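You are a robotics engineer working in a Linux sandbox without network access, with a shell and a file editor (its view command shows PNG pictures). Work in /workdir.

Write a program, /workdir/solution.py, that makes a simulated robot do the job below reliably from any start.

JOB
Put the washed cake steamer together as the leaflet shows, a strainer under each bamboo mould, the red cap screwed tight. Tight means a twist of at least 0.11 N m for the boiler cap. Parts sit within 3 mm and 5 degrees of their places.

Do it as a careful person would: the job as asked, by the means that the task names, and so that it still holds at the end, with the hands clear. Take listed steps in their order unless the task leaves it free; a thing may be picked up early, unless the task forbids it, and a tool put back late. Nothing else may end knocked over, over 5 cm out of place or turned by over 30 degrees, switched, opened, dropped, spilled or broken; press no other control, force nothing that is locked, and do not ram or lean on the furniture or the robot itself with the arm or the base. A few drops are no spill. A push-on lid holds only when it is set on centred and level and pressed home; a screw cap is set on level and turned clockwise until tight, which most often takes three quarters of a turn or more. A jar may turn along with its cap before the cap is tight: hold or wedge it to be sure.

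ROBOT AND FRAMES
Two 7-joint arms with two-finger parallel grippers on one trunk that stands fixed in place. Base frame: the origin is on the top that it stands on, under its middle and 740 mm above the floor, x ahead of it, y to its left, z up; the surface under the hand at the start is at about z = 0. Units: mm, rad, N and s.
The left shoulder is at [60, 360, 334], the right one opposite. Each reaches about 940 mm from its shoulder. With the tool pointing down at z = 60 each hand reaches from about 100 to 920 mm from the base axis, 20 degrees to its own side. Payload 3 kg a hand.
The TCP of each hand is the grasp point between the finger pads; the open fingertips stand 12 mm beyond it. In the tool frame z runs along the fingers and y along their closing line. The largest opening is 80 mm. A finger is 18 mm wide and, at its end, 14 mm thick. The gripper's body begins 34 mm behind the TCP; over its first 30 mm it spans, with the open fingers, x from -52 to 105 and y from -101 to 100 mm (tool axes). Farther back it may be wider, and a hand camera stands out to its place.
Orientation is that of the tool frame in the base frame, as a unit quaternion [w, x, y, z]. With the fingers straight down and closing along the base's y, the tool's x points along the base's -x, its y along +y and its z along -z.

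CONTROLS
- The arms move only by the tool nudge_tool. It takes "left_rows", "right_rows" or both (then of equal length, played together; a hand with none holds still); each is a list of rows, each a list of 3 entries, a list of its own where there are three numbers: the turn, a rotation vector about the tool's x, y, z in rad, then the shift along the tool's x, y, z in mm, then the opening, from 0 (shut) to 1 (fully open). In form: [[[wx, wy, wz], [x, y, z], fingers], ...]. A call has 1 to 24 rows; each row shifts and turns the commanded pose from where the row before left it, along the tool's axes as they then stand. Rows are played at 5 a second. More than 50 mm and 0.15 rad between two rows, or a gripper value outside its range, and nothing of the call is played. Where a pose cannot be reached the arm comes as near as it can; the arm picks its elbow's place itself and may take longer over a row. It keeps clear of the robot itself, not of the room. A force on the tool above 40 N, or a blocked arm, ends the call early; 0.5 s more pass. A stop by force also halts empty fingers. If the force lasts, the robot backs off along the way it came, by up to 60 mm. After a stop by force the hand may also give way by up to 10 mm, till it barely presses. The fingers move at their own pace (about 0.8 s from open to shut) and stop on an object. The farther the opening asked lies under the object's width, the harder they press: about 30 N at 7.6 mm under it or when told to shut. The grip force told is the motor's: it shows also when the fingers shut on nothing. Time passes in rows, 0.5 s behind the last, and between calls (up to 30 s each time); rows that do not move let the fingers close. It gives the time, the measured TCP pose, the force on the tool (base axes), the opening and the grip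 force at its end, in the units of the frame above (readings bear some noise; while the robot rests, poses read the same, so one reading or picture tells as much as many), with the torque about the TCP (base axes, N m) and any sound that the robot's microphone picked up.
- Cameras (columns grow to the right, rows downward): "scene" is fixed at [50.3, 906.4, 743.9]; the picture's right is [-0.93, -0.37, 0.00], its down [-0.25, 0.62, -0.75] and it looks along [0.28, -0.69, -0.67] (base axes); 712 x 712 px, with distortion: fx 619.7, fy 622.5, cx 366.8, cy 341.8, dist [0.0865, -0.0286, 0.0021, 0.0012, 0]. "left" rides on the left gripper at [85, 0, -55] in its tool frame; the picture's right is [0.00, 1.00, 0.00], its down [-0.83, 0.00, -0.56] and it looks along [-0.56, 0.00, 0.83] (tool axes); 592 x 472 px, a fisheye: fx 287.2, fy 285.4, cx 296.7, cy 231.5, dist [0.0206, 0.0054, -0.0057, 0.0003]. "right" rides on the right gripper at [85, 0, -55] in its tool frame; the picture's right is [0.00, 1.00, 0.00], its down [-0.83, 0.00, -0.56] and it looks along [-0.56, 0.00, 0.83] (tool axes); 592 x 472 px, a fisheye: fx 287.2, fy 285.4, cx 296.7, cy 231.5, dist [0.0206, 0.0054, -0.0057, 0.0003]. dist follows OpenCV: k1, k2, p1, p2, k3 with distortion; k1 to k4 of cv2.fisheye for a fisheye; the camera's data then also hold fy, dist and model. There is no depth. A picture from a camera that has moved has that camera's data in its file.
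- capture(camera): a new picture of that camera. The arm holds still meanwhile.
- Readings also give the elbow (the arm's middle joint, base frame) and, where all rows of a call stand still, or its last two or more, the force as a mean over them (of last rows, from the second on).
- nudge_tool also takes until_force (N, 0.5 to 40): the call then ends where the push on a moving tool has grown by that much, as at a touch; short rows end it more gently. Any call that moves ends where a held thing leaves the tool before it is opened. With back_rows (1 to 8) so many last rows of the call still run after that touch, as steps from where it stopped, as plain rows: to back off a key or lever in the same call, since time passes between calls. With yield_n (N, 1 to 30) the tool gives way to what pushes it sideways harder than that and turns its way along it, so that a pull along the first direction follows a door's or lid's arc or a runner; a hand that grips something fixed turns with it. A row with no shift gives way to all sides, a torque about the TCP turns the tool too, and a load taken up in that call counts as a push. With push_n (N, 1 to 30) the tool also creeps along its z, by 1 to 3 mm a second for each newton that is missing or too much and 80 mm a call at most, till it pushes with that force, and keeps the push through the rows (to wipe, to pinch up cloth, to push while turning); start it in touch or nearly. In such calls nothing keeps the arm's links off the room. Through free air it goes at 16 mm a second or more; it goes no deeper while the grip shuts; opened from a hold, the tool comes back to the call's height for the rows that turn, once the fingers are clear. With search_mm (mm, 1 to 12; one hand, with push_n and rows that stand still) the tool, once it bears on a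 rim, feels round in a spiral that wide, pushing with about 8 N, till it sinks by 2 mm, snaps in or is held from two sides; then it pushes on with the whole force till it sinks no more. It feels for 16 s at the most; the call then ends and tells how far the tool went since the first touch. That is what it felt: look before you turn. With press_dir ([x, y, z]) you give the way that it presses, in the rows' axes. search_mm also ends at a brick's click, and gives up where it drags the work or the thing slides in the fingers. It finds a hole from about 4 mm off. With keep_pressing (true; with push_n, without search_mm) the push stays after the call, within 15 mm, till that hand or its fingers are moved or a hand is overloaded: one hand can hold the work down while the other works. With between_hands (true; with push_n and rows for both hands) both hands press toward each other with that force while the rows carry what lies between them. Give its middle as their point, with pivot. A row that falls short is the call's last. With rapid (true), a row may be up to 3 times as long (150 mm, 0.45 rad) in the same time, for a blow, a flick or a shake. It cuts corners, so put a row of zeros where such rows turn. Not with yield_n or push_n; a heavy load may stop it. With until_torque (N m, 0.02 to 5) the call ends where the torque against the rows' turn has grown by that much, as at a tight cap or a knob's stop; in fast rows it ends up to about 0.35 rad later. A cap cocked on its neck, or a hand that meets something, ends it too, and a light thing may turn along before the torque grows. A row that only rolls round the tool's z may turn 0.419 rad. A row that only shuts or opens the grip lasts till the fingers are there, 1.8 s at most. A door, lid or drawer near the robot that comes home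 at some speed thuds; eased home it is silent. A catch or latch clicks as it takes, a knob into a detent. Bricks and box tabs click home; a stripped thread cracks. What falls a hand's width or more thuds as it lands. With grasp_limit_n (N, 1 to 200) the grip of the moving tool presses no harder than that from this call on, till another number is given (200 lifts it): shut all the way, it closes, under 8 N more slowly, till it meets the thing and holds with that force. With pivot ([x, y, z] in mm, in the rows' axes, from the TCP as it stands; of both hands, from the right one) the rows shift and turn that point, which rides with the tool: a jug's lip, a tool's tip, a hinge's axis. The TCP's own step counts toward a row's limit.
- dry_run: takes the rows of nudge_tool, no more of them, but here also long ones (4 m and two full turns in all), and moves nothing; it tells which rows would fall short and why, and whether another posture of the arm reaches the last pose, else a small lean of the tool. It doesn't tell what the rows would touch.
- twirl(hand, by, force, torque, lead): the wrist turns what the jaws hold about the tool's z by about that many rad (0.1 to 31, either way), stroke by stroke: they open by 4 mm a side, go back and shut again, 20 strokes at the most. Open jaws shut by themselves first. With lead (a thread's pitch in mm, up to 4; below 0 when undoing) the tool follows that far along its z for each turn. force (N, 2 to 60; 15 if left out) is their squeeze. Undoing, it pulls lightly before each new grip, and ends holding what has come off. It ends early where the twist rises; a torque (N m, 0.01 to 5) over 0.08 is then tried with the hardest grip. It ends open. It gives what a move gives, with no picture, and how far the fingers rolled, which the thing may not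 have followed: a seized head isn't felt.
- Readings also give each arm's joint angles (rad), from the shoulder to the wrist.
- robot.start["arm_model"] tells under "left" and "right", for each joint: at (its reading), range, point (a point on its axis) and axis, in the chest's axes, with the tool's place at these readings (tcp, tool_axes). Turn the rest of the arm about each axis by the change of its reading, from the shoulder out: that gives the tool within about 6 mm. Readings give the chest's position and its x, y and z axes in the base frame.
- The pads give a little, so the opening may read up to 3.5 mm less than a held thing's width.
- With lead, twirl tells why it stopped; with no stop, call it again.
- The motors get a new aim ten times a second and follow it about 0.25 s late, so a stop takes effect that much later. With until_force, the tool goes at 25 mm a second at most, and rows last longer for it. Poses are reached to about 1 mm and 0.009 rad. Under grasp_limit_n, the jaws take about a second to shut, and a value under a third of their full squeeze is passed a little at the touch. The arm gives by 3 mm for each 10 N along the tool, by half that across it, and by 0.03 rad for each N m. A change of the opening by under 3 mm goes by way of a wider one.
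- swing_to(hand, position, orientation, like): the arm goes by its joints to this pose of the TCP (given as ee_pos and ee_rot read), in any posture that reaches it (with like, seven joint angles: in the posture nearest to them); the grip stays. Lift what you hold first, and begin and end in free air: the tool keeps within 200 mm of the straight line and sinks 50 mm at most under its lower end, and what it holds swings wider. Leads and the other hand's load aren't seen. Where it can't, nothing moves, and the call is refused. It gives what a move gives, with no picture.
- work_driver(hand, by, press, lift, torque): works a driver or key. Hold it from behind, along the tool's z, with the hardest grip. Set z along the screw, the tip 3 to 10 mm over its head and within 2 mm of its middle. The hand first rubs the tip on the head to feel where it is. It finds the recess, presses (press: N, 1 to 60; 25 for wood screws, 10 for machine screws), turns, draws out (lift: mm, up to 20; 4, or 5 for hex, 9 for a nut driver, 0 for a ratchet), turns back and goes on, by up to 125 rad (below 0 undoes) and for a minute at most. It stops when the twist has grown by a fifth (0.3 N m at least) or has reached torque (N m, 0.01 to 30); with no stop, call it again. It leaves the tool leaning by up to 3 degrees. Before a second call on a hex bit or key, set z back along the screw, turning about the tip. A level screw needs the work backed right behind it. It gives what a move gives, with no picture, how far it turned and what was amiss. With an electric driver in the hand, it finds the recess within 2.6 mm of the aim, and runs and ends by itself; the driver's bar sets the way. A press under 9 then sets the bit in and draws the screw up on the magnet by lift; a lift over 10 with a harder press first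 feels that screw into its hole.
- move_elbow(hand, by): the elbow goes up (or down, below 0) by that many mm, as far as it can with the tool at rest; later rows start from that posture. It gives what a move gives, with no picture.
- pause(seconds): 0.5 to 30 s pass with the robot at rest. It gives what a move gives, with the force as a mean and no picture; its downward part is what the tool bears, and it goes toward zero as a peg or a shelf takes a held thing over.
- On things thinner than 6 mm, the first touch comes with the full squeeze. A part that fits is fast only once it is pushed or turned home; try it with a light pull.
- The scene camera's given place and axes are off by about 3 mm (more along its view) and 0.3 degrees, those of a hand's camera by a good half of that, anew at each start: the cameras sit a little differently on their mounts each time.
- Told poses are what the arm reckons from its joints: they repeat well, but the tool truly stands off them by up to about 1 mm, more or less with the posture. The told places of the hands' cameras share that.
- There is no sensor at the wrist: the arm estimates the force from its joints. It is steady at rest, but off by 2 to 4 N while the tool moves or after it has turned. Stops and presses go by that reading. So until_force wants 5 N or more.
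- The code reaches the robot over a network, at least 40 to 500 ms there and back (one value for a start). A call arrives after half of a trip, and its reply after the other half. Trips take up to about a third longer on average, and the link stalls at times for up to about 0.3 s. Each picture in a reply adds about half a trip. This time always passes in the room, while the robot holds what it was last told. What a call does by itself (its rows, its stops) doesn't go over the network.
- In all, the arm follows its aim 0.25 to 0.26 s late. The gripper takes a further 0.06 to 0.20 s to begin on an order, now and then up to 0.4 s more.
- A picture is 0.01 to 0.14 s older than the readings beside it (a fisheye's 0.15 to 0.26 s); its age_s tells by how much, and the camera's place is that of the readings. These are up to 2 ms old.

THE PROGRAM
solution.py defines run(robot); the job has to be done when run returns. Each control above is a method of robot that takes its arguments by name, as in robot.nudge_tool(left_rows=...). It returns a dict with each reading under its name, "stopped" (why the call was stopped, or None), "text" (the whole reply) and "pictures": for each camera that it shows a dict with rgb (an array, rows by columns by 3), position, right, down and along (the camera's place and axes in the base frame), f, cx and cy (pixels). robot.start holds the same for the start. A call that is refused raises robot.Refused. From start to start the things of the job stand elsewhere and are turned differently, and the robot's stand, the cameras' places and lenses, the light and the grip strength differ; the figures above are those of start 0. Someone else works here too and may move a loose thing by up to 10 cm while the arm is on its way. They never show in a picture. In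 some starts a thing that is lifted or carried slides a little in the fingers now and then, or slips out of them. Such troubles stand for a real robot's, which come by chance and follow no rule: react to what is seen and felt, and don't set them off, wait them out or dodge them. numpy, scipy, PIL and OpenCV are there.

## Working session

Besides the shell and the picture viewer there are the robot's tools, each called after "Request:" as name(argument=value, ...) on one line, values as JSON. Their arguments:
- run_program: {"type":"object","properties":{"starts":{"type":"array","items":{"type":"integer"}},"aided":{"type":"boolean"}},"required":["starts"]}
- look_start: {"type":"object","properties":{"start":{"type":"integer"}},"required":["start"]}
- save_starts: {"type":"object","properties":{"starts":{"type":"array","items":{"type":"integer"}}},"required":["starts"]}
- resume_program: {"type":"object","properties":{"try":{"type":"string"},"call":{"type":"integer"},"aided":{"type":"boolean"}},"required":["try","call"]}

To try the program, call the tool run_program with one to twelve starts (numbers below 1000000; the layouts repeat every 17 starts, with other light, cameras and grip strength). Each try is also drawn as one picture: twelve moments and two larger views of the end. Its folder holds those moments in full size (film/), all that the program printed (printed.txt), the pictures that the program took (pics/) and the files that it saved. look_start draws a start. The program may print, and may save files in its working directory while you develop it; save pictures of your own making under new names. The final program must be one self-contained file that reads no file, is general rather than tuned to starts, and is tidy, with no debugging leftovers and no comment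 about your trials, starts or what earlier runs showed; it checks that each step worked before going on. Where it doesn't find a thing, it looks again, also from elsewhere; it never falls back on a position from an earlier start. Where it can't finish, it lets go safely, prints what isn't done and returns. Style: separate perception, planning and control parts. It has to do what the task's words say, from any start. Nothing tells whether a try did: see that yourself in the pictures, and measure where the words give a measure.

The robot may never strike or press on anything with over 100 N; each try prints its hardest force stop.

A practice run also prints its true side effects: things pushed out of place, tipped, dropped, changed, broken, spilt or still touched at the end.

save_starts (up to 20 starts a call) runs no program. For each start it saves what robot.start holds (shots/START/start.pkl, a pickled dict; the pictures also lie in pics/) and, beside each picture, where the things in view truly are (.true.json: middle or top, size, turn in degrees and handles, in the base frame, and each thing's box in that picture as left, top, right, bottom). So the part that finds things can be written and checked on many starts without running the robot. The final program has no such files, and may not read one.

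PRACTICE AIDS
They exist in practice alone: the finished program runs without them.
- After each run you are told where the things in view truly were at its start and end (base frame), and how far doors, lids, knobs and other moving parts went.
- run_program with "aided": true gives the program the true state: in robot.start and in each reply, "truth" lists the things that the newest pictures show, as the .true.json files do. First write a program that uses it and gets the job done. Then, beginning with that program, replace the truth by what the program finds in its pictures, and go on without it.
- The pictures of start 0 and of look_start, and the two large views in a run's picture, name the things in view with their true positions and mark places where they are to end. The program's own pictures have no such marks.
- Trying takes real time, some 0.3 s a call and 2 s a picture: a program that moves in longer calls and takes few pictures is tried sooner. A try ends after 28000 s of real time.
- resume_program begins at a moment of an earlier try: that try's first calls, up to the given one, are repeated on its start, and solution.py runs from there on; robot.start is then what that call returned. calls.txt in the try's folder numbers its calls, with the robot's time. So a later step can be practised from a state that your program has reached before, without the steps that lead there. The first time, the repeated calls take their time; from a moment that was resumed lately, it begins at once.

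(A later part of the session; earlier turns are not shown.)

View /workdir/runs/009_start4/film.png

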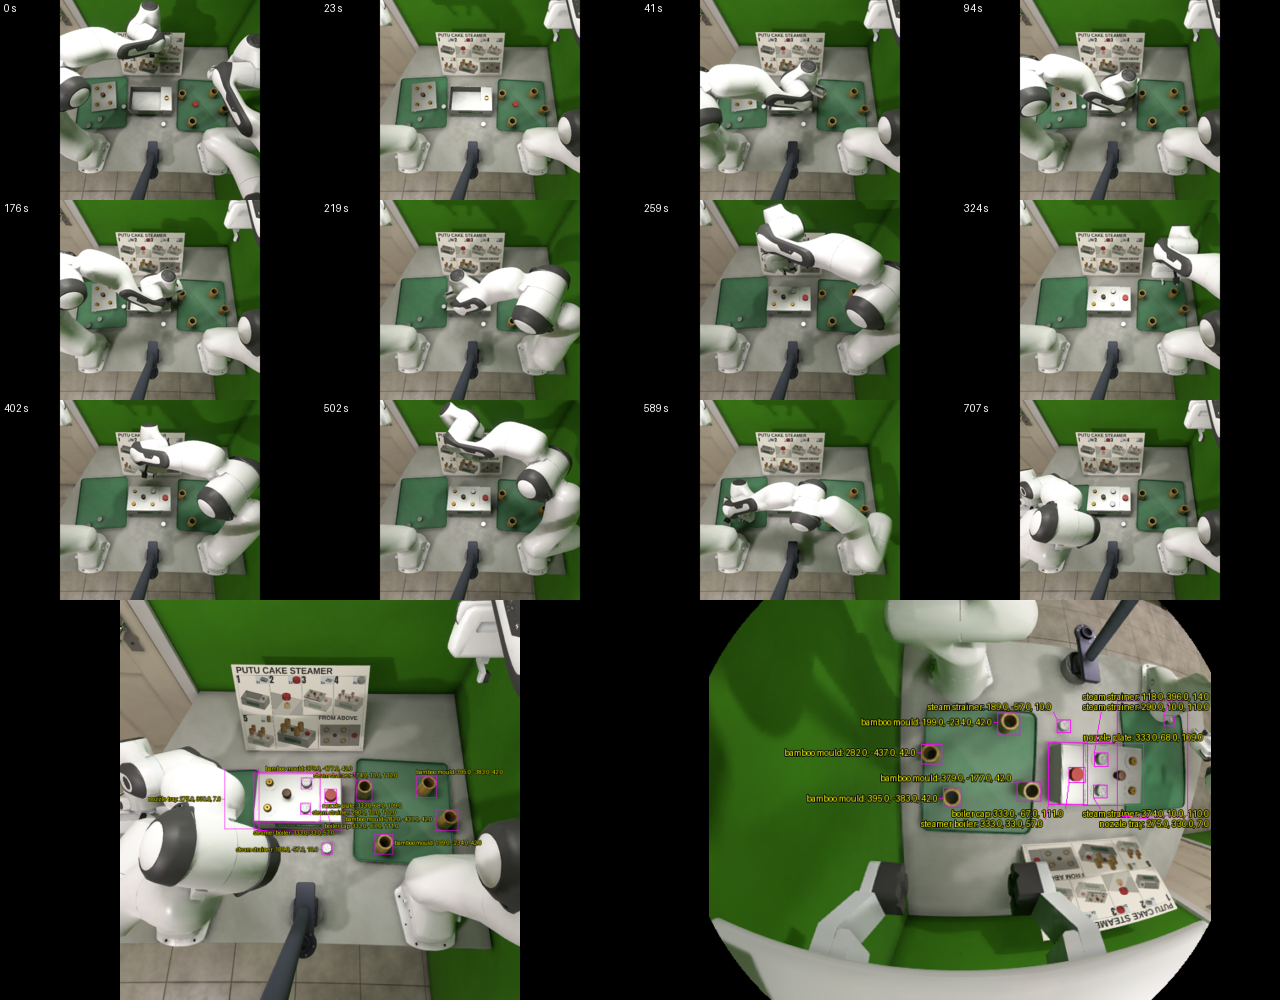

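```bash
cd /workdir && ls -la && wc -l src/*.py dev/*.py && cat src/00_head.py src/05_things.py src/10_view.py src/20_arm.py
```

```text
total 156
drwxr-xr-x  9 agent agent  4096 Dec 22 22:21 .
drwxr-xr-x 22 root  root   4096 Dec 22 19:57 ..
-rw-r--r--  1 agent agent   487 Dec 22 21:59 build.py
drwxr-xr-x  2 agent agent  4096 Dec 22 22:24 dev
-rw-r--r--  1 agent agent  1378 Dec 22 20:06 explore_base.py
-rw-r--r--  1 agent agent  2525 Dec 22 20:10 geo.py
-rw-r--r--  1 agent agent  1074 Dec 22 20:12 kin0.py
-rw-r--r--  1 agent agent   939 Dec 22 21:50 layouts.py
-rw-r--r--  1 agent agent  1409 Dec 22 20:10 m1.py
-rw-r--r--  1 agent agent   896 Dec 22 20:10 m2.py
-rw-r--r--  1 agent agent  1346 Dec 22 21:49 m3.py
-rw-r--r--  1 agent agent   543 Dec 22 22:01 m4.py
-rw-r--r--  1 agent agent  1040 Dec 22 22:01 m5.py
-rw-r--r--  1 agent agent   756 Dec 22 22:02 m6.py
drwxr-xr-x  2 agent agent  4096 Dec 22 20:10 my
drwxr-xr-x  2 agent agent  4096 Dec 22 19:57 pics
drwxr-xr-x 10 agent agent  4096 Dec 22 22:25 runs
-rw-r--r--  1 agent agent   706 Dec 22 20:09 sheet.py
drwxr-xr-x 19 agent agent  4096 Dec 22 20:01 shots
-rw-r--r--  1 agent agent 54687 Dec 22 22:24 solution.py
drwxr-xr-x  2 agent agent  4096 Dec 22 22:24 src
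drwxr-xr-x  3 agent agent  4096 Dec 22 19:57 start0
-rw-r--r--  1 agent agent   948 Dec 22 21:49 t_arm.py
-rw-r--r--  1 agent agent  2509 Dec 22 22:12 t_feas.py
-rw-r--r--  1 agent agent   678 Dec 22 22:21 t_way.py
-rw-r--r--  1 agent agent  1230 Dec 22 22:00 t_why.py
   96 src/00_head.py
   55 src/05_things.py
   18 src/10_view.py
  135 src/20_arm.py
  408 src/25_plan.py
  306 src/30_control.py
   61 dev/aided.py
   41 dev/log.py
 1120 total
"""Assembles the putu cake steamer: cap, nozzle plate, four strainers, four bamboo moulds.

Units are mm, rad and N, in the robot's base frame. The file has four parts: geometry,
perception (what stands where), planning (postures and paths that touch nothing) and
control (moving, gripping, checking).
"""
import itertools
from dataclasses import dataclass, field

import cv2
import numpy as np
from scipy import ndimage
from scipy.sparse.csgraph import dijkstra
from scipy.spatial.distance import cdist
from scipy.spatial.transform import Rotation

# ======================================================================================
# Geometry
# ======================================================================================

UP = np.array([0.0, 0.0, 1.0])
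OTHER = {"left": "right", "right": "left"}


def wrap(angle, period=2 * np.pi):
    return (angle + period / 2) % period - period / 2


def unit(vector):
    return vector / (np.linalg.norm(vector, axis=-1, keepdims=True) + 1e-12)


def turn(rotation_vector):
    return Rotation.from_rotvec(rotation_vector).as_matrix()


def turn_z(angle):
    return turn(angle * UP)


def aligned(axis):
    """The least turn that takes z to the given direction."""
    across = np.cross(UP, unit(axis))
    return turn(unit(across) * np.arctan2(np.linalg.norm(across), unit(axis)[2]))


def pose(position=(0, 0, 0), rotation=np.eye(3)):
    T = np.eye(4)
    T[:3, :3], T[:3, 3] = rotation, position
    return T


def invert(T):
    inverse = np.zeros_like(T)
    inverse[..., :3, :3] = np.swapaxes(T[..., :3, :3], -1, -2)
    inverse[..., :3, 3] = -np.einsum("...ji,...j->...i", T[..., :3, :3], T[..., :3, 3])
    inverse[..., 3, 3] = 1
    return inverse


def carry(T, points):
    """Points given in the frame T (or in each of many frames), in T's parent frame."""
    return np.asarray(points, float) @ np.swapaxes(T[..., :3, :3], -1, -2) + T[..., None, :3, 3]


def shifted(T, offset):
    moved = np.array(T)
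    moved[..., :3, 3] += offset
    return moved


def heading(T):
    return np.arctan2(T[1, 0], T[0, 0])


def lean(T):
    """Angle between the frame's z and the vertical."""
    return np.arccos(np.clip(T[2, 2], -1, 1))


def downward(yaw, pitch=0.0):
    """Tool orientation with the fingers down and closing level; a positive pitch raises the camera."""
    return turn_z(yaw) @ np.diag([-1.0, 1.0, -1.0]) @ turn([0, pitch, 0])


def between(start, end, count):
    """Poses along the straight way from start to end, without the start."""
    spin = Rotation.from_matrix(start[:3, :3].T @ end[:3, :3]).as_rotvec()
    return [pose(start[:3, 3] + s * (end[:3, 3] - start[:3, 3]), start[:3, :3] @ turn(s * spin))
            for s in np.arange(1, count + 1) / count]


def separation(a, b):
    """Distance and angle between two poses."""
    return np.linalg.norm(a[:3, 3] - b[:3, 3]), Rotation.from_matrix(a[:3, :3].T @ b[:3, :3]).magnitude()


# ======================================================================================
# The things of the job. Each frame has its origin in the middle of the thing's foot.
# ======================================================================================

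@dataclass(frozen=True)
class Kind:
    name: str
    radius: float     # where the fingers take it
    height: float
    grip: float       # height of the TCP over its foot
    overlap: float    # how far it goes down over what holds it


CAP = Kind("cap", 18.5, 18.0, 16.0, 5.0)
PLATE = Kind("nozzle plate", 14.0, 44.0, 35.0, 10.0)
STRAINER = Kind("strainer", 16.0, 19.0, 17.0, 15.0)
MOULD = Kind("mould", 22.5, 75.0, 60.0, 19.0)

BOILER_HALF, BOILER_RIM = np.array([135.0, 80.0]), 96.0     # x points from the middle to the neck
DECK_EDGE = 63.0
NECK, NECK_RADIUS, NECK_BORE = np.array([100.0, 0.0, 113.0]), 13.5, 10.0
CAP_SEAT = np.array([100.0, 0.0, 109.0])
THREAD_PITCH = 2.5
PLATE_SEAT = np.array([-35.0, 0.0, 86.0])
PLATE_HALF, PLATE_FACE = np.array([100.0, 81.0]), 11.0
NOZZLES = np.array([(x, y, 26.0) for x in (-58, 58) for y in (-42, 42)])
NOZZLE_RADIUS, NOZZLE_FOOT = 11.3, 11.5
TRAY_HALF, TRAY_FLOOR, TRAY_RIM = np.array([180.0, 160.0]), 4.0, 14.0
LEAFLET_HALF_WIDTH, LEAFLET_LENGTH, LEAFLET_LEAN = 210.0, 305.0, np.radians(30)   # origin under its front edge


@dataclass(eq=False)
class Thing:
    kind: Kind
    pose: np.ndarray
    fitted: bool = False


@dataclass
class Scene:
    boiler: np.ndarray = None
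    leaflet: np.ndarray = None
    trays: list = field(default_factory=list)
    walls: list = field(default_factory=list)      # frames on the wall's foot, x into the wall
    things: list = field(default_factory=list)
    fixed_camera: np.ndarray = None

    def loose(self, kind):
        return [thing for thing in self.things if thing.kind is kind and not thing.fitted]

    def ground(self, point):
        """Height of the table or the tray under a point."""
        on_tray = any((np.abs(carry(invert(tray), point)[0, :2]) < TRAY_HALF).all() for tray in self.trays)
        return TRAY_FLOOR if on_tray else 0.0


# ======================================================================================
# Perception: pictures
# ======================================================================================

class View:
    """A picture with its camera model. A hand camera's view also knows where its tool stood."""

    def __init__(self, picture, side=None, width=None):
        self.rgb, self.side, self.width = picture["rgb"], side, width
        self.position = np.array(picture["position"], float)
        u, _, v = np.linalg.svd(np.array([picture["right"], picture["down"], picture["along"]], float))
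        self.axes = u @ v
        self.focal = np.array([picture["f"], picture.get("fy", picture["f"])], float)
        self.middle = np.array([picture["cx"], picture["cy"]], float)
        self.dist = np.array(picture["dist"], float)
        self.fisheye = picture["model"] == "fisheye"
# ======================================================================================
# Planning: the arms
# ======================================================================================

HAND_CAMERA = np.array([85.0, 0.0, -55.0])
FULL_OPENING = 80.0
FINGER_BALLS = 16


def hand_balls(width):
    """Balls (x, y, z, radius) that cover the gripper, in the tool frame; the fingers come last."""
    balls = [(x, y, -44, 10) for x in (-10.5, 10.5) for y in np.linspace(-91, 91, 14)]
    balls += [(0, y, -62, 22) for y in np.linspace(-80, 80, 9)]
    balls += [(0, y, -86, 31 - abs(y) / 10) for y in np.linspace(-78, 78, 7)]
    balls += [(0, y, -108, 16) for y in (-88, -60, 60, 88)]
    balls += [(-46, y, z, 7) for y in (-10, 10) for z in (-50, -59, -68, -77)] + [(-34, y, -51, 7) for y in (-10, 10)]
    balls += [(x, y, z, 8.5) for x, z in ((86, -64), (96, -57), (103, -67), (93, -74)) for y in (-6, 6)]
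    balls += [(72, 0, -76, 7), (58, 0, -82, 7), (44, 0, -88, 7)]
    for side in (-1, 1):
        y = width / 2
        balls += [(x, side * (y + 7), z, 7) for x in (-2.5, 2.5) for z in (5, -2)]
        balls += [(0, side * (y + out), z, 10.5) for out, z in ((10, -10), (14, -17), (17, -23), (17, -30))]
    return np.array(balls, float)


class Arm:
    """Kinematics and bulk of one arm. Joint angles are in the arm's own convention, see from_reading."""

    LINKS = ((0, 0, 0), (0, 0, -1), (0, 316, 1), (82.5, 0, 1), (-82.5, 384, -1), (0, 0, 1), (88, 0, 1))
    TOOL_LENGTH = 207.0
    CONVENTION = {"left": ((-1, 1, -1, -1, -1, -1, -1), -1), "right": ((1, 1, 1, -1, 1, -1, 1), 1)}
    # link, x, y, z, radius; link 0 is the fixed foot
    BALLS = np.array([
        (0, 0, 0, -310, 74), (0, 0, 0, -240, 62), (0, -50, 38, -300, 62), (0, -50, -38, -300, 62),
        (0, -105, 38, -295, 60), (0, -105, -38, -295, 60),
        (1, 0, 0, -190, 60), (1, 0, -10, -140, 60), (1, 0, -45, -80, 58), (1, 0, -70, 0, 58), (1, 0, -25, 0, 60),
        (2, 0, 0, 25, 60), (2, 0, 0, 70, 58), (2, 0, -80, 45, 58), (2, 0, -135, 10, 60), (2, 0, -185, 0, 60),
        (3, 0, 0, -100, 60), (3, 20, 15, -55, 56), (3, 82, 60, 0, 54), (3, 82, 20, 0, 54),
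        (4, 0, 0, 20, 54), (4, 0, 0, 60, 54), (4, -55, 55, 25, 54), (4, -82, 100, 0, 58),
        (5, 0, 0, -225, 58), (5, 0, 35, -185, 48), (5, 0, 68, -140, 36), (5, 0, 82, -100, 34), (5, 0, 86, -60, 34),
        (5, 0, 78, 0, 50), (5, 0, 35, 0, 50),
        (6, 0, 0, 5, 50), (6, 45, 5, 5, 48), (6, 88, 35, 0, 48), (6, 88, -10, 0, 48),
        (7, 0, 0, 75, 46), (7, 35, 35, 82, 28), (7, 52, 52, 84, 20)], float)

    def __init__(self, side, model, chest):
        sign, mirror = self.CONVENTION[side]
        self.side = side
        self.sign = np.array(sign, float)
        self.zero = np.array([0, 0, 0, 0, 0, np.pi, mirror * np.pi / 4])
        self.shoulder = np.array(model["point"][0], float) + chest
        self.tool = pose([0, 0, self.TOOL_LENGTH], turn_z(mirror * 0.75 * np.pi))
        self.low, self.high = np.sort(self.from_reading(np.array(model["range"]).T), axis=0)
        self.link, self.radii = self.BALLS[:, 0].astype(int), self.BALLS[:, 4]
        sideways = np.isin(self.link, (2, 4, 6))[:, None]
        self.centres = self.BALLS[:, 1:4] * np.where(sideways, [1, 1, mirror], [1, mirror, 1])

    def from_reading(self, angles):
        return self.sign * np.asarray(angles, float) + self.zero

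    def to_reading(self, q):
        return (q - self.zero) * self.sign

    def step(self, index, angle):
        offset, length, twist = self.LINKS[index]
        c, s, flat = np.cos(angle), np.sin(angle), 1 - abs(twist)
        T = np.zeros(np.shape(angle) + (4, 4))
        T[..., 0, 0], T[..., 0, 1], T[..., 0, 3] = c, -s, offset
        T[..., 1, 0], T[..., 1, 1], T[..., 1, 2], T[..., 1, 3] = s * flat, c * flat, -twist, -twist * length
        T[..., 2, 0], T[..., 2, 1], T[..., 2, 2], T[..., 2, 3] = s * twist, c * twist, flat, flat * length
        T[..., 3, 3] = 1
        return T

    def frames(self, q):
        """The foot, the seven links and the tool, for any array of postures."""
        q = np.asarray(q, float)
        chain = [np.broadcast_to(pose(self.shoulder), q.shape[:-1] + (4, 4))]
        for index in range(7):
            chain.append(chain[-1] @ self.step(index, q[..., index]))
        return np.stack(chain + [chain[-1] @ self.tool], axis=-3)

    def tool_pose(self, q):
        return self.frames(q)[..., 8, :, :]

    def ball_centres(self, frames):
        at = frames[..., self.link, :3, :]
        return np.einsum("...ij,...j->...i", at[..., :3], self.centres) + at[..., 3]

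    def slack(self, q):
        """Angle from each posture to its nearest joint limit."""
        return np.minimum(q - self.low, self.high - q).min(-1)

    def postures(self, targets, samples):
        """All postures that reach each of some tool poses, with the last joint sampled: target numbers, postures."""
        number = np.repeat(np.arange(len(targets)), samples)
        q7 = np.tile(np.linspace(self.low[6], self.high[6], samples), len(targets))
        wrist = targets[number] @ invert(self.tool) @ invert(self.step(6, q7))
        to_shoulder = np.einsum("nji,nj->ni", wrist[:, :3, :3], self.shoulder - wrist[:, :3, 3])
        offset, upper, lower = self.LINKS[3][0], self.LINKS[2][1], self.LINKS[4][1]
        a, b = np.hypot(offset, upper), np.hypot(offset, lower)
        with np.errstate(invalid="ignore"):
            inner = np.arccos((a * a + b * b - (to_shoulder ** 2).sum(1)) / (2 * a * b))
            q4 = inner + np.arctan2(upper, offset) + np.arctan2(lower, offset) - 2 * np.pi
            across = offset - offset * np.cos(q4) - upper * np.sin(q4)
            along = offset * np.sin(q4) - upper * np.cos(q4) - lower
            first = np.arcsin(to_shoulder[:, 2] / across)
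        found = []
        for q5 in (first, wrap(np.pi - first)):
            q6 = np.arctan2(along, across * np.cos(q5)) - np.arctan2(to_shoulder[:, 1], to_shoulder[:, 0])
            q6 = wrap(q6 - 1.87) + 1.87
            R = (wrist @ invert(self.step(3, q4) @ self.step(4, q5) @ self.step(5, q6)))[:, :3, :3]
            for flip in (1, -1):
                q1 = np.arctan2(flip * R[:, 1, 2], flip * R[:, 0, 2])
                q2 = flip * np.arccos(np.clip(R[:, 2, 2], -1, 1))
                q3 = np.arctan2(flip * R[:, 2, 1], -flip * R[:, 2, 0])
                found.append(np.stack([q1, q2, q3, q4, q5, q6, q7], 1))
        found = np.concatenate(found)
        valid = self.slack(np.nan_to_num(found, nan=np.inf)) > 0
        return np.tile(number, 4)[valid], found[valid]

    def track(self, q, targets):
        """Postures along a list of tool poses, with the least joint motion; and how far they fall short (mm)."""
        path, short = [], 0.0
        for target in targets:
            for _ in range(3):
                frames = self.frames(q)
                axes, points, tool = frames[..., 1:8, :3, 2], frames[..., 1:8, :3, 3], frames[..., 8, :, :]
                J = np.concatenate([np.cross(axes, tool[..., None, :3, 3] - points), 300 * axes], -1)
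                spin = 0.5 * np.cross(tool[..., :3, :3], target[..., :3, :3], axis=-2).sum(-1)
                error = np.concatenate([target[..., :3, 3] - tool[..., :3, 3], 300 * spin], -1)
                gain = np.linalg.solve(np.swapaxes(J, -1, -2) @ J + 25 * np.eye(6), error[..., None])
                q = np.clip(q + (J @ gain)[..., 0], self.low, self.high)
            short = np.maximum(short, np.linalg.norm(error, axis=-1))
            path.append(q)
        return np.stack(path, -2), short
```

```bash
cd /workdir && cat src/25_plan.py
```

```text
# ======================================================================================
# Planning: free space and ways through it
# ======================================================================================

class Solid:
    """A box (half its length and width) or a cylinder (a radius) between two heights of a frame."""

    def __init__(self, frame, half, bottom, top, at=(0, 0)):
        self.rotation = frame[:3, :3]
        self.centre = carry(frame, [at[0], at[1], (bottom + top) / 2])[0]
        self.round = np.ndim(half) == 0
        self.half = np.append(half, (top - bottom) / 2)
        self.extent = np.abs(self.rotation) @ np.append(np.ones(2) * half, self.half[-1])

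    def distance(self, points):
        p = np.abs((points - self.centre) @ self.rotation)
        beyond = (np.stack([np.hypot(p[:, 0], p[:, 1]), p[:, 2]], 1) if self.round else p) - self.half
        return np.linalg.norm(np.maximum(beyond, 0), axis=1) + np.minimum(beyond.max(1), 0)


def solids_of(thing):
    if thing.kind is not PLATE:
        return [Solid(thing.pose, thing.kind.radius, 0, thing.kind.height)]
    return ([Solid(thing.pose, PLATE_HALF, 0, PLATE_FACE), Solid(thing.pose, PLATE.radius, 0, PLATE.height)]
            + [Solid(thing.pose, NOZZLE_RADIUS, 0, nozzle[2], nozzle) for nozzle in NOZZLES])


def mast_solids(camera):
    """The stand between the arms. Its pole leans back, and toward the fixed camera where it carries that."""
    foot = np.array([0.0, 0.0, 107.0])
    tips = [np.array([-170.0, 0.0, 900.0])]
    if np.hypot(*camera[:2]) < 350:
        tips.append(camera - [130, 0, 150])
    solids = [Solid(pose(), 49, 0, 68), Solid(pose(), 32, 68, 88), Solid(pose(), (97, 25), 87, 108, (-24, 0)),
              Solid(pose(camera), 70, -70, 70)]
    for tip in tips:
        pole = pose(foot, aligned(tip - foot))
        solids += [Solid(pole, 22, 0, 150), Solid(pole, 40, 150, 400), Solid(pole, 65, 400, 1000)]
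    return solids


def solids_in(scene, without=None):
    """Everything that the arms must not touch. Till the table has been surveyed, all that could stand on it."""
    solids = mast_solids(scene.fixed_camera)
    solids += [Solid(wall, (500, 2000), -1000, 2000, (500, 0)) for wall in scene.walls]
    if scene.boiler is None or scene.leaflet is None:
        return solids + [Solid(pose(), (330, 900), 0, 125, (470, 0)), Solid(pose(), (130, 900), 0, 275, (700, 0))]
    solids += [Solid(scene.boiler, BOILER_HALF, 0, BOILER_RIM), Solid(scene.boiler, NECK_RADIUS, 0, NECK[2], NECK),
               Solid(scene.leaflet @ pose(rotation=turn([0, LEAFLET_LEAN, 0])), (60, LEAFLET_HALF_WIDTH + 5),
                     0, LEAFLET_LENGTH + 5, (57, 0))]
    for tray, side in itertools.product(scene.trays, (-1, 1)):
        solids += [Solid(tray, (3, TRAY_HALF[1]), 0, TRAY_RIM, (side * (TRAY_HALF[0] - 3), 0)),
                   Solid(tray, (TRAY_HALF[0], 3), 0, TRAY_RIM, (0, side * (TRAY_HALF[1] - 3)))]
    return solids + [solid for thing in scene.things if thing is not without for solid in solids_of(thing)]


def load_balls(kind, grasp):
    """Balls that cover a held thing, in the tool frame; grasp is the tool's pose in the thing's frame."""
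    if kind is PLATE:
        centres, radius = list(itertools.product(np.linspace(-88, 88, 7), np.linspace(-69, 69, 6), [12])), 19
    else:
        count = int(np.ceil(kind.height / 25))
        centres, radius = [(0, 0, (k + 0.5) * kind.height / count) for k in range(count)], kind.radius + 2
    return np.column_stack([carry(invert(grasp), centres), np.full(len(centres), radius)])


def bulk(arm, q):
    """Balls that cover a whole arm, in the base frame."""
    frames = arm.frames(q)
    hand = np.array([(0, -62, -62, 56), (0, 62, -62, 56), (0, 0, -62, 58), (85, 0, -68, 35), (0, -35, -5, 35),
                     (0, 35, -5, 35)], float)
    return np.vstack([np.column_stack([arm.ball_centres(frames), arm.radii]),
                      np.column_stack([carry(frames[8], hand[:, :3]), hand[:, 3]])])


@dataclass(frozen=True)
class Margins:
    arm: float
    body: float
    finger: float


TRAVEL, WORK = Margins(18, 20, 18), Margins(14, 4.5, 2)
SEATING = Margins(14, 4.5, -15)     # over a seat the fingers are free by design, and close to its face


class Space:
    """The room that one arm has, with its fingers at some width and perhaps a load, among solids and the other arm.

    A room of zero means that the margins are just kept. The load also stays out of the solids in no_load_in.
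    """

    AMPLE = 25.0

    def __init__(self, arm, solids, other, width, margins, load=None, no_load_in=()):
        self.arm, self.solids, self.other, self.no_load_in = arm, solids, other, no_load_in
        hand = hand_balls(width)
        load = np.zeros((0, 4)) if load is None else load
        self.body, self.load = slice(0, len(hand) - FINGER_BALLS), slice(len(hand), None)
        self.tool_balls = np.vstack([hand, load])
        self.tool_reach = self.tool_balls[:, 3] + margins.finger
        self.tool_reach[self.body] += margins.body - margins.finger
        self.moving = arm.link > 1
        self.arm_reach = arm.radii[self.moving] + margins.arm

    def room_of_balls(self, centres, reach, solids, other=None):
        """Least free distance round each set of balls."""
        points, reaches = centres.reshape(-1, 3), np.tile(reach, len(centres))
        room = np.full(len(points), self.AMPLE)
        watch = reach.max() + self.AMPLE
        low, high = points.min(0) - watch, points.max(0) + watch
        for solid in solids:
            if (solid.centre + solid.extent > low).all() and (solid.centre - solid.extent < high).all():
                near = np.flatnonzero(np.abs(points[:, 2] - solid.centre[2]) < solid.extent[2] + watch)
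                near = near[(np.abs(points[near, :2] - solid.centre[:2]) < solid.extent[:2] + watch).all(1)]
                room[near] = np.minimum(room[near], solid.distance(points[near]) - reaches[near])
        if other is not None:
            other = other[((other[:, :3] + other[:, 3:] > low) & (other[:, :3] - other[:, 3:] < high)).all(1)]
            if len(other):
                room = np.minimum(room, (cdist(points, other[:, :3]) - other[:, 3]).min(1) - reaches - 10)
        return room.reshape(len(centres), -1).min(1)

    def room_of_tool(self, poses):
        centres = carry(poses, self.tool_balls[:, :3])
        room = self.room_of_balls(centres, self.tool_reach, self.solids, self.other)
        room = np.minimum(room, (centres[:, self.body, 2] - self.tool_reach[self.body]).min(1) - TRAY_FLOOR)
        if self.no_load_in:
            room = np.minimum(room, self.room_of_balls(centres[:, self.load], self.tool_reach[self.load],
                                                       self.no_load_in))
        return room

    def room_of_arm(self, frames):
        """The room of the links, and that between the far end of the arm and its own near end."""
        arm = self.arm
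        centres = arm.ball_centres(frames)
        moving = centres[:, self.moving]
        room = np.minimum(self.room_of_balls(moving, self.arm_reach, self.solids, self.other),
                          (moving[..., 2] - self.arm_reach).min(1) - TRAY_RIM)
        tool = self.tool_balls[::3]
        for balls, radii, near_end in ((carry(frames[:, 8], tool[:, :3]), tool[:, 3] + 14, arm.link <= 4),
                                       (centres[:, arm.link >= 5], arm.radii[arm.link >= 5] + 10, arm.link <= 2)):
            own = centres[:, near_end]
            squares = ((balls ** 2).sum(-1)[:, :, None] + (own ** 2).sum(-1)[:, None]
                       - 2 * balls @ np.swapaxes(own, 1, 2))
            gaps = np.sqrt(np.maximum(squares, 0)) - radii[:, None] - arm.radii[near_end]
            room = np.minimum(room, gaps.min((1, 2)))
        return room

    def room(self, q):
        frames = self.arm.frames(q)
        return np.minimum(self.room_of_tool(frames[:, 8]), self.room_of_arm(frames))


JOINT_WEIGHT = np.array([1.0, 1.0, 0.8, 0.8, 0.5, 0.5, 0.25])


def effort(a, b):
    return np.linalg.norm((a - b) * JOINT_WEIGHT, axis=-1)


def joint_line(a, b):
    return a + np.linspace(0, 1, int(effort(a, b) / 0.02) + 3)[:, None] * (b - a)


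def swings_along(arm, a, b):
    """Cuts a joint move into pieces in which the tool keeps near the straight line, as swing_to wants it."""
    points = arm.tool_pose(joint_line(a, b))[:, :3, 3]
    chord = np.linspace(points[0], points[-1], len(points))
    sinks = min(points[0, 2], points[-1, 2]) - points[:, 2].min()
    if np.linalg.norm(points - chord, axis=1).max() < 130 and sinks < 25:
        return [b]
    return swings_along(arm, a, (a + b) / 2) + swings_along(arm, (a + b) / 2, b)


def find_way(space, start, goal, rng, upright=None, most_lean=np.pi):
    """Postures to swing through from start to goal, by a lazily checked road map; None if there is no way.

    upright is the load's axis in the tool frame, which may lean by most_lean at the most.
    """
    arm = space.arm
    end_rooms = np.minimum(space.room(np.array([start, goal])), 0) - 1

    def free(q):
        needed = np.minimum(0, np.minimum(end_rooms[0] + 60 * effort(q, start), end_rooms[1] + 60 * effort(q, goal)))
        level = True if upright is None else arm.tool_pose(q)[:, 2, :3] @ upright > np.cos(most_lean)
        return (space.room(q) >= needed) & level

    def raised(q):
        return arm.track(q, [shifted(arm.tool_pose(q), rise * UP) for rise in (40, 80, 130, 190, 260)])[0]

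    def levelled(q):
        if upright is None:
            return q
        tools = arm.tool_pose(q)
        tools[:, :3, :3] = turn(np.cross(tools[:, :3, :3] @ upright, UP)) @ tools[:, :3, :3]
        return arm.track(q, [tools])[0][:, 0]

    anchors = np.vstack([start, goal, raised(start), raised(goal)])
    for spread in (0.0, 0.2, 0.3, 0.3, 0.45, 0.6, 0.8, 1.2):
        ends = anchors[rng.integers(len(anchors), size=(2, 160))]
        fresh = ends[0] + rng.random((160, 1)) * (ends[1] - ends[0]) + rng.normal(0, spread, (160, 7))
        fresh = np.clip(levelled(np.clip(fresh, arm.low, arm.high)), arm.low + 0.1, arm.high - 0.1)
        nodes = np.vstack([anchors, fresh[free(fresh)][:40 if spread else 0]])
        cost = effort(nodes[:, None], nodes[None]) + 0.3
        cost[2:][arm.slack(nodes[2:]) < 0.03] = np.inf
        known = {}
        for _ in range(200):
            length, before = dijkstra(cost, indices=0, return_predecessors=True)
            if not np.isfinite(length[1]):
                break
            route = [1]
            while route[0] != 0:
                route.insert(0, before[route[0]])
            for i, j in zip(route, route[1:]):
                if (i, j) not in known:
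                    line = joint_line(nodes[i], nodes[j])
                    known[i, j] = free(line[2::6]).all() and free(line).all()
                if not known[i, j]:
                    cost[i, j] = cost[j, i] = np.inf
                    break
            else:
                return [q for i, j in zip(route, route[1:]) for q in swings_along(arm, nodes[i], nodes[j])]
    return None


# ======================================================================================
# Planning: grasps
# ======================================================================================

FINGER_GAP = 6.5
YAWS = np.radians(np.arange(0, 360, 7.5))


def opening_for(kind):
    return 2 * (kind.radius + (2 if kind is PLATE else 1) * FINGER_GAP)


def awkwardness(arm, q):
    """A cost for postures near joint limits, with a low or flung-out elbow or a twisted shoulder."""
    return (0.12 / np.maximum(arm.slack(q), 0.02) + 0.15 * np.abs(q[..., 2]) + 0.1 * np.abs(q[..., 4])
            + 0.6 * np.maximum(np.abs(q[..., 1]) - 0.9, 0) + 0.5 * np.maximum(np.abs(q[..., 0]) - 1.7, 0))


def tightness(room):
    return 10 / (np.maximum(room, 0) + 2.5)


@dataclass
class Approach:
    """A way to work: swing to the posture at the first pose, go across to the second and straight down to the third."""
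    side: str
    posture: np.ndarray
    poses: np.ndarray
    cost: float
    choice: int


def approaches(work, travel, targets, aside=0.0, least_height=60):
    """The best approaches to each of some tool poses; aside moves the first pose away from the camera's side."""
    arm = work.arm
    if not len(targets):
        return []
    back = -aside * unit(np.cross(targets[:, :3, 1], -UP) * [1, 1, 0])
    tool_room = work.room_of_tool(targets)
    height = np.zeros(len(targets))
    for rise in (60, 85, 110, 140, 180):
        open_ones = np.flatnonzero((height == 0) & (tool_room > 0) & (rise >= least_height))
        if len(open_ones):
            above = shifted(targets[open_ones], rise * UP)
            clear = np.minimum(travel.room_of_tool(above), travel.room_of_tool(shifted(above, back[open_ones]))) > 0
            height[open_ones[clear]] = rise
    choice, q = arm.postures(targets[height > 0], 48)
    choice, q = np.flatnonzero(height)[choice[arm.slack(q) > 0.06]], q[arm.slack(q) > 0.06]
    if not len(q):
        return []
    room = np.minimum(tool_room[choice], work.room_of_arm(arm.frames(q)))
    order = np.argsort(awkwardness(arm, q) + tightness(room))
    order = order[room[order] > 0]
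    best = np.concatenate([order[choice[order] == index][:16:3] for index in np.unique(choice)])
    if not len(best):
        return []
    choice, q, room = choice[best], q[best], room[best]
    above = shifted(targets[choice], height[choice, None] * UP)
    first = shifted(above, back[choice])
    steps = [shifted(targets[choice], share * height[choice, None] * UP) for share in (0.2, 0.4, 0.6, 0.8, 1)]
    path, short = arm.track(q, steps + [first])
    room = np.minimum(room, work.room(path.reshape(-1, 7)).reshape(len(q), -1).min(1))
    path = np.concatenate([q[:, None], path], 1)
    bustle = np.abs(np.diff(path, axis=1)).sum(1).max(1)
    good = (room > 0) & (short < 1) & (arm.slack(path).min(1) > 0.06) & (travel.room(path[:, -1]) > 0) & (bustle < 1.3)
    cost = tightness(room) + awkwardness(arm, path).max(1) + bustle
    return [Approach(arm.side, path[k, -1], np.array([first[k], above[k], targets[choice[k]]]), cost[k], choice[k])
            for k in np.flatnonzero(good)]


def grasps_for(kind):
    """Tool poses in an upright thing's frame, with a cost: leaning, off-centre and shallow grips are second best."""
    if kind is PLATE:
        styles = itertools.product((0, 10, -10, 20, 30), [0], [0])
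    else:
        styles = itertools.product((0, 8, -8, 16, -16, -23, -29, 24, 32, 39, 46), (0, -5, 5), (0, 4))
    grasps = [(pose([ahead, 0, kind.grip + higher], downward(0, np.radians(pitch))),
               max(0.035 * pitch, -0.05 * pitch) + 0.14 * abs(ahead) + 0.15 * higher) for pitch, ahead, higher in styles]
    return sorted(grasps, key=lambda grasp: grasp[1])


def spun(frame, grasp, angles):
    """The grasp on a thing at that frame, turned about the thing's axis by each of the angles."""
    spins = np.tile(np.eye(4), (len(angles), 1, 1))
    spins[:, :3, :3] = turn(np.outer(angles, UP))
    return frame @ spins @ grasp


class Planner:
    """Chooses arms, grasps and ways in the scene as it is known."""

    def __init__(self, scene, arms):
        self.scene, self.arms = scene, arms
        self.rng = np.random.default_rng(0)
        self.rest = {side: self.resting_posture(arm) for side, arm in arms.items()}

    @staticmethod
    def resting_posture(arm):
        """Upright over the arm's own foot, where it is least in the other one's way."""
        _, postures = arm.postures(pose(arm.shoulder + [320, 0, 266], downward(0, 0.5))[None], 200)
        return postures[np.argmin(np.abs(postures[:, [0, 2]]).sum(1))]

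    def space(self, side, width, margins, thing=None, grasp=None, other_posture=None):
        """The space of one arm beside the other at rest. A thing with a grasp is carried; one without is worked on."""
        other = self.arms[OTHER[side]]
        other_bulk = bulk(other, self.rest[other.side] if other_posture is None else other_posture)
        load = None if grasp is None else load_balls(thing.kind, grasp)
        no_load_in = []
        if load is not None and thing.kind is CAP:
            no_load_in = [Solid(self.scene.boiler, (95, BOILER_HALF[1] - 5), 0, 2000, (-45, 0))]
        return Space(self.arms[side], solids_in(self.scene, thing), other_bulk, width, margins, load, no_load_in)

    def places(self, side, thing, grasp, seat, spins):
        """Approaches that bring a thing, held by that grasp, to its seat at any of the spins."""
        width = opening_for(thing.kind)
        aside = 0 if thing.kind is PLATE else 8 + 45 * max(grasp[2, 0], 0)
        return approaches(self.space(side, width, SEATING, thing), self.space(side, width, TRAVEL, thing, grasp),
                          spun(seat, grasp, spins), aside, 85 if thing.kind is MOULD else 60)

    def pick(self, thing, seat, postures, avoid=()):
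        """The best approach to grip a thing such that the same arm can then set it on the seat; None if none."""
        width, best, best_cost = opening_for(thing.kind), None, np.inf
        work = {side: self.space(side, width, WORK, thing) for side in self.arms}
        least_rest = 0.9
        for (grasp, style_cost), side in itertools.product(grasps_for(thing.kind), self.arms):
            if style_cost + tightness(Space.AMPLE) + least_rest > best_cost:
                break
            targets = spun(thing.pose, grasp, YAWS)
            room = work[side].room_of_tool(targets)
            worth = np.flatnonzero((room > 0) & (style_cost + tightness(room) + least_rest < best_cost))
            picks = approaches(work[side], self.space(side, width, TRAVEL, thing, grasp), targets[worth])
            picks = [way for way in picks if style_cost + way.cost < best_cost
                     and not any(side == s and effort(way.posture, q) < 0.4 for s, q in avoid)]
            places = picks and self.places(side, thing, grasp, seat, YAWS if thing.kind is PLATE else YAWS[::2])
            if not places:
                continue
            starts, ends = (np.array([way.posture for way in ways]) for ways in (picks, places))
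            onward = 0.2 * effort(starts[:, None], ends[None]) + 0.4 * np.array([way.cost for way in places])
            if thing.kind is PLATE:
                mismatch = YAWS[[worth[way.choice] for way in picks], None] - YAWS[[way.choice for way in places]]
                onward[np.abs(wrap(mismatch, np.pi)) > 0.01] = np.inf
            cost = style_cost + np.array([way.cost for way in picks]) + 0.12 * effort(starts, postures[side])
            cost += onward.min(1) - 0.4
            if cost.min() < best_cost:
                best, best_cost = picks[cost.argmin()], cost.min()
        return best

    def place(self, side, thing, grasp, seat, posture):
        """Approaches that set a held thing on its seat, the best first."""
        ways = self.places(side, thing, grasp, seat, np.array([0, np.pi]) if thing.kind is PLATE else YAWS)
        return sorted(ways, key=lambda way: way.cost + 0.3 * effort(way.posture, posture))

    def screwing(self, cap, postures):
        """The best approach to the cap from straight above."""
        targets = spun(pose(cap.pose[:3, 3]), pose([0, 0, CAP.grip], downward(0)), YAWS)
        width = opening_for(CAP)
        ways = [way for side in self.arms for way in approaches(self.space(side, width, SEATING, cap),
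                                                                 self.space(side, width, TRAVEL), targets)]
        return min(ways, default=None, key=lambda way: way.cost + 0.3 * effort(way.posture, postures[way.side]))

    def lookouts(self, point, height, postures, sides=("left", "right"), yaws=YAWS[::4]):
        """Arms and postures that hold a camera over a point, looking down; the best first."""
        found = []
        for side in sides:
            arm, space = self.arms[side], self.space(side, 80, TRAVEL)
            tools = np.array([pose(np.append(point[:2], height), downward(yaw, pitch)) @ pose(-HAND_CAMERA)
                              for yaw in yaws for pitch in (0.6, 0.3)])
            number, q = arm.postures(tools, 48)
            if len(q):
                room = space.room(q)
                cost = (awkwardness(arm, q) + tightness(room) + 0.3 * effort(q, postures[side]) + 0.7 * (number % 2)
                        + np.where((room > 0) & (arm.slack(q) > 0.08), 0, np.inf))
                found += [(cost[k], side, q[k]) for k in np.argsort(cost)[:20:5] if np.isfinite(cost[k])]
        return [(side, q) for _, side, q in sorted(found, key=lambda entry: entry[0])]

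    def can_follow(self, side, posture, poses, width, thing, margins=WORK):
        """Whether the arm gets straight through these poses with nearly all of its margins left."""
        arm = self.arms[side]
        corners = [arm.tool_pose(posture), *poses]
        path, short = arm.track(posture, [step for a, b in zip(corners, corners[1:]) for step in between(a, b, 5)])
        return short < 1.5 and self.space(side, width, margins, thing).room(path).min() > -1.5
```

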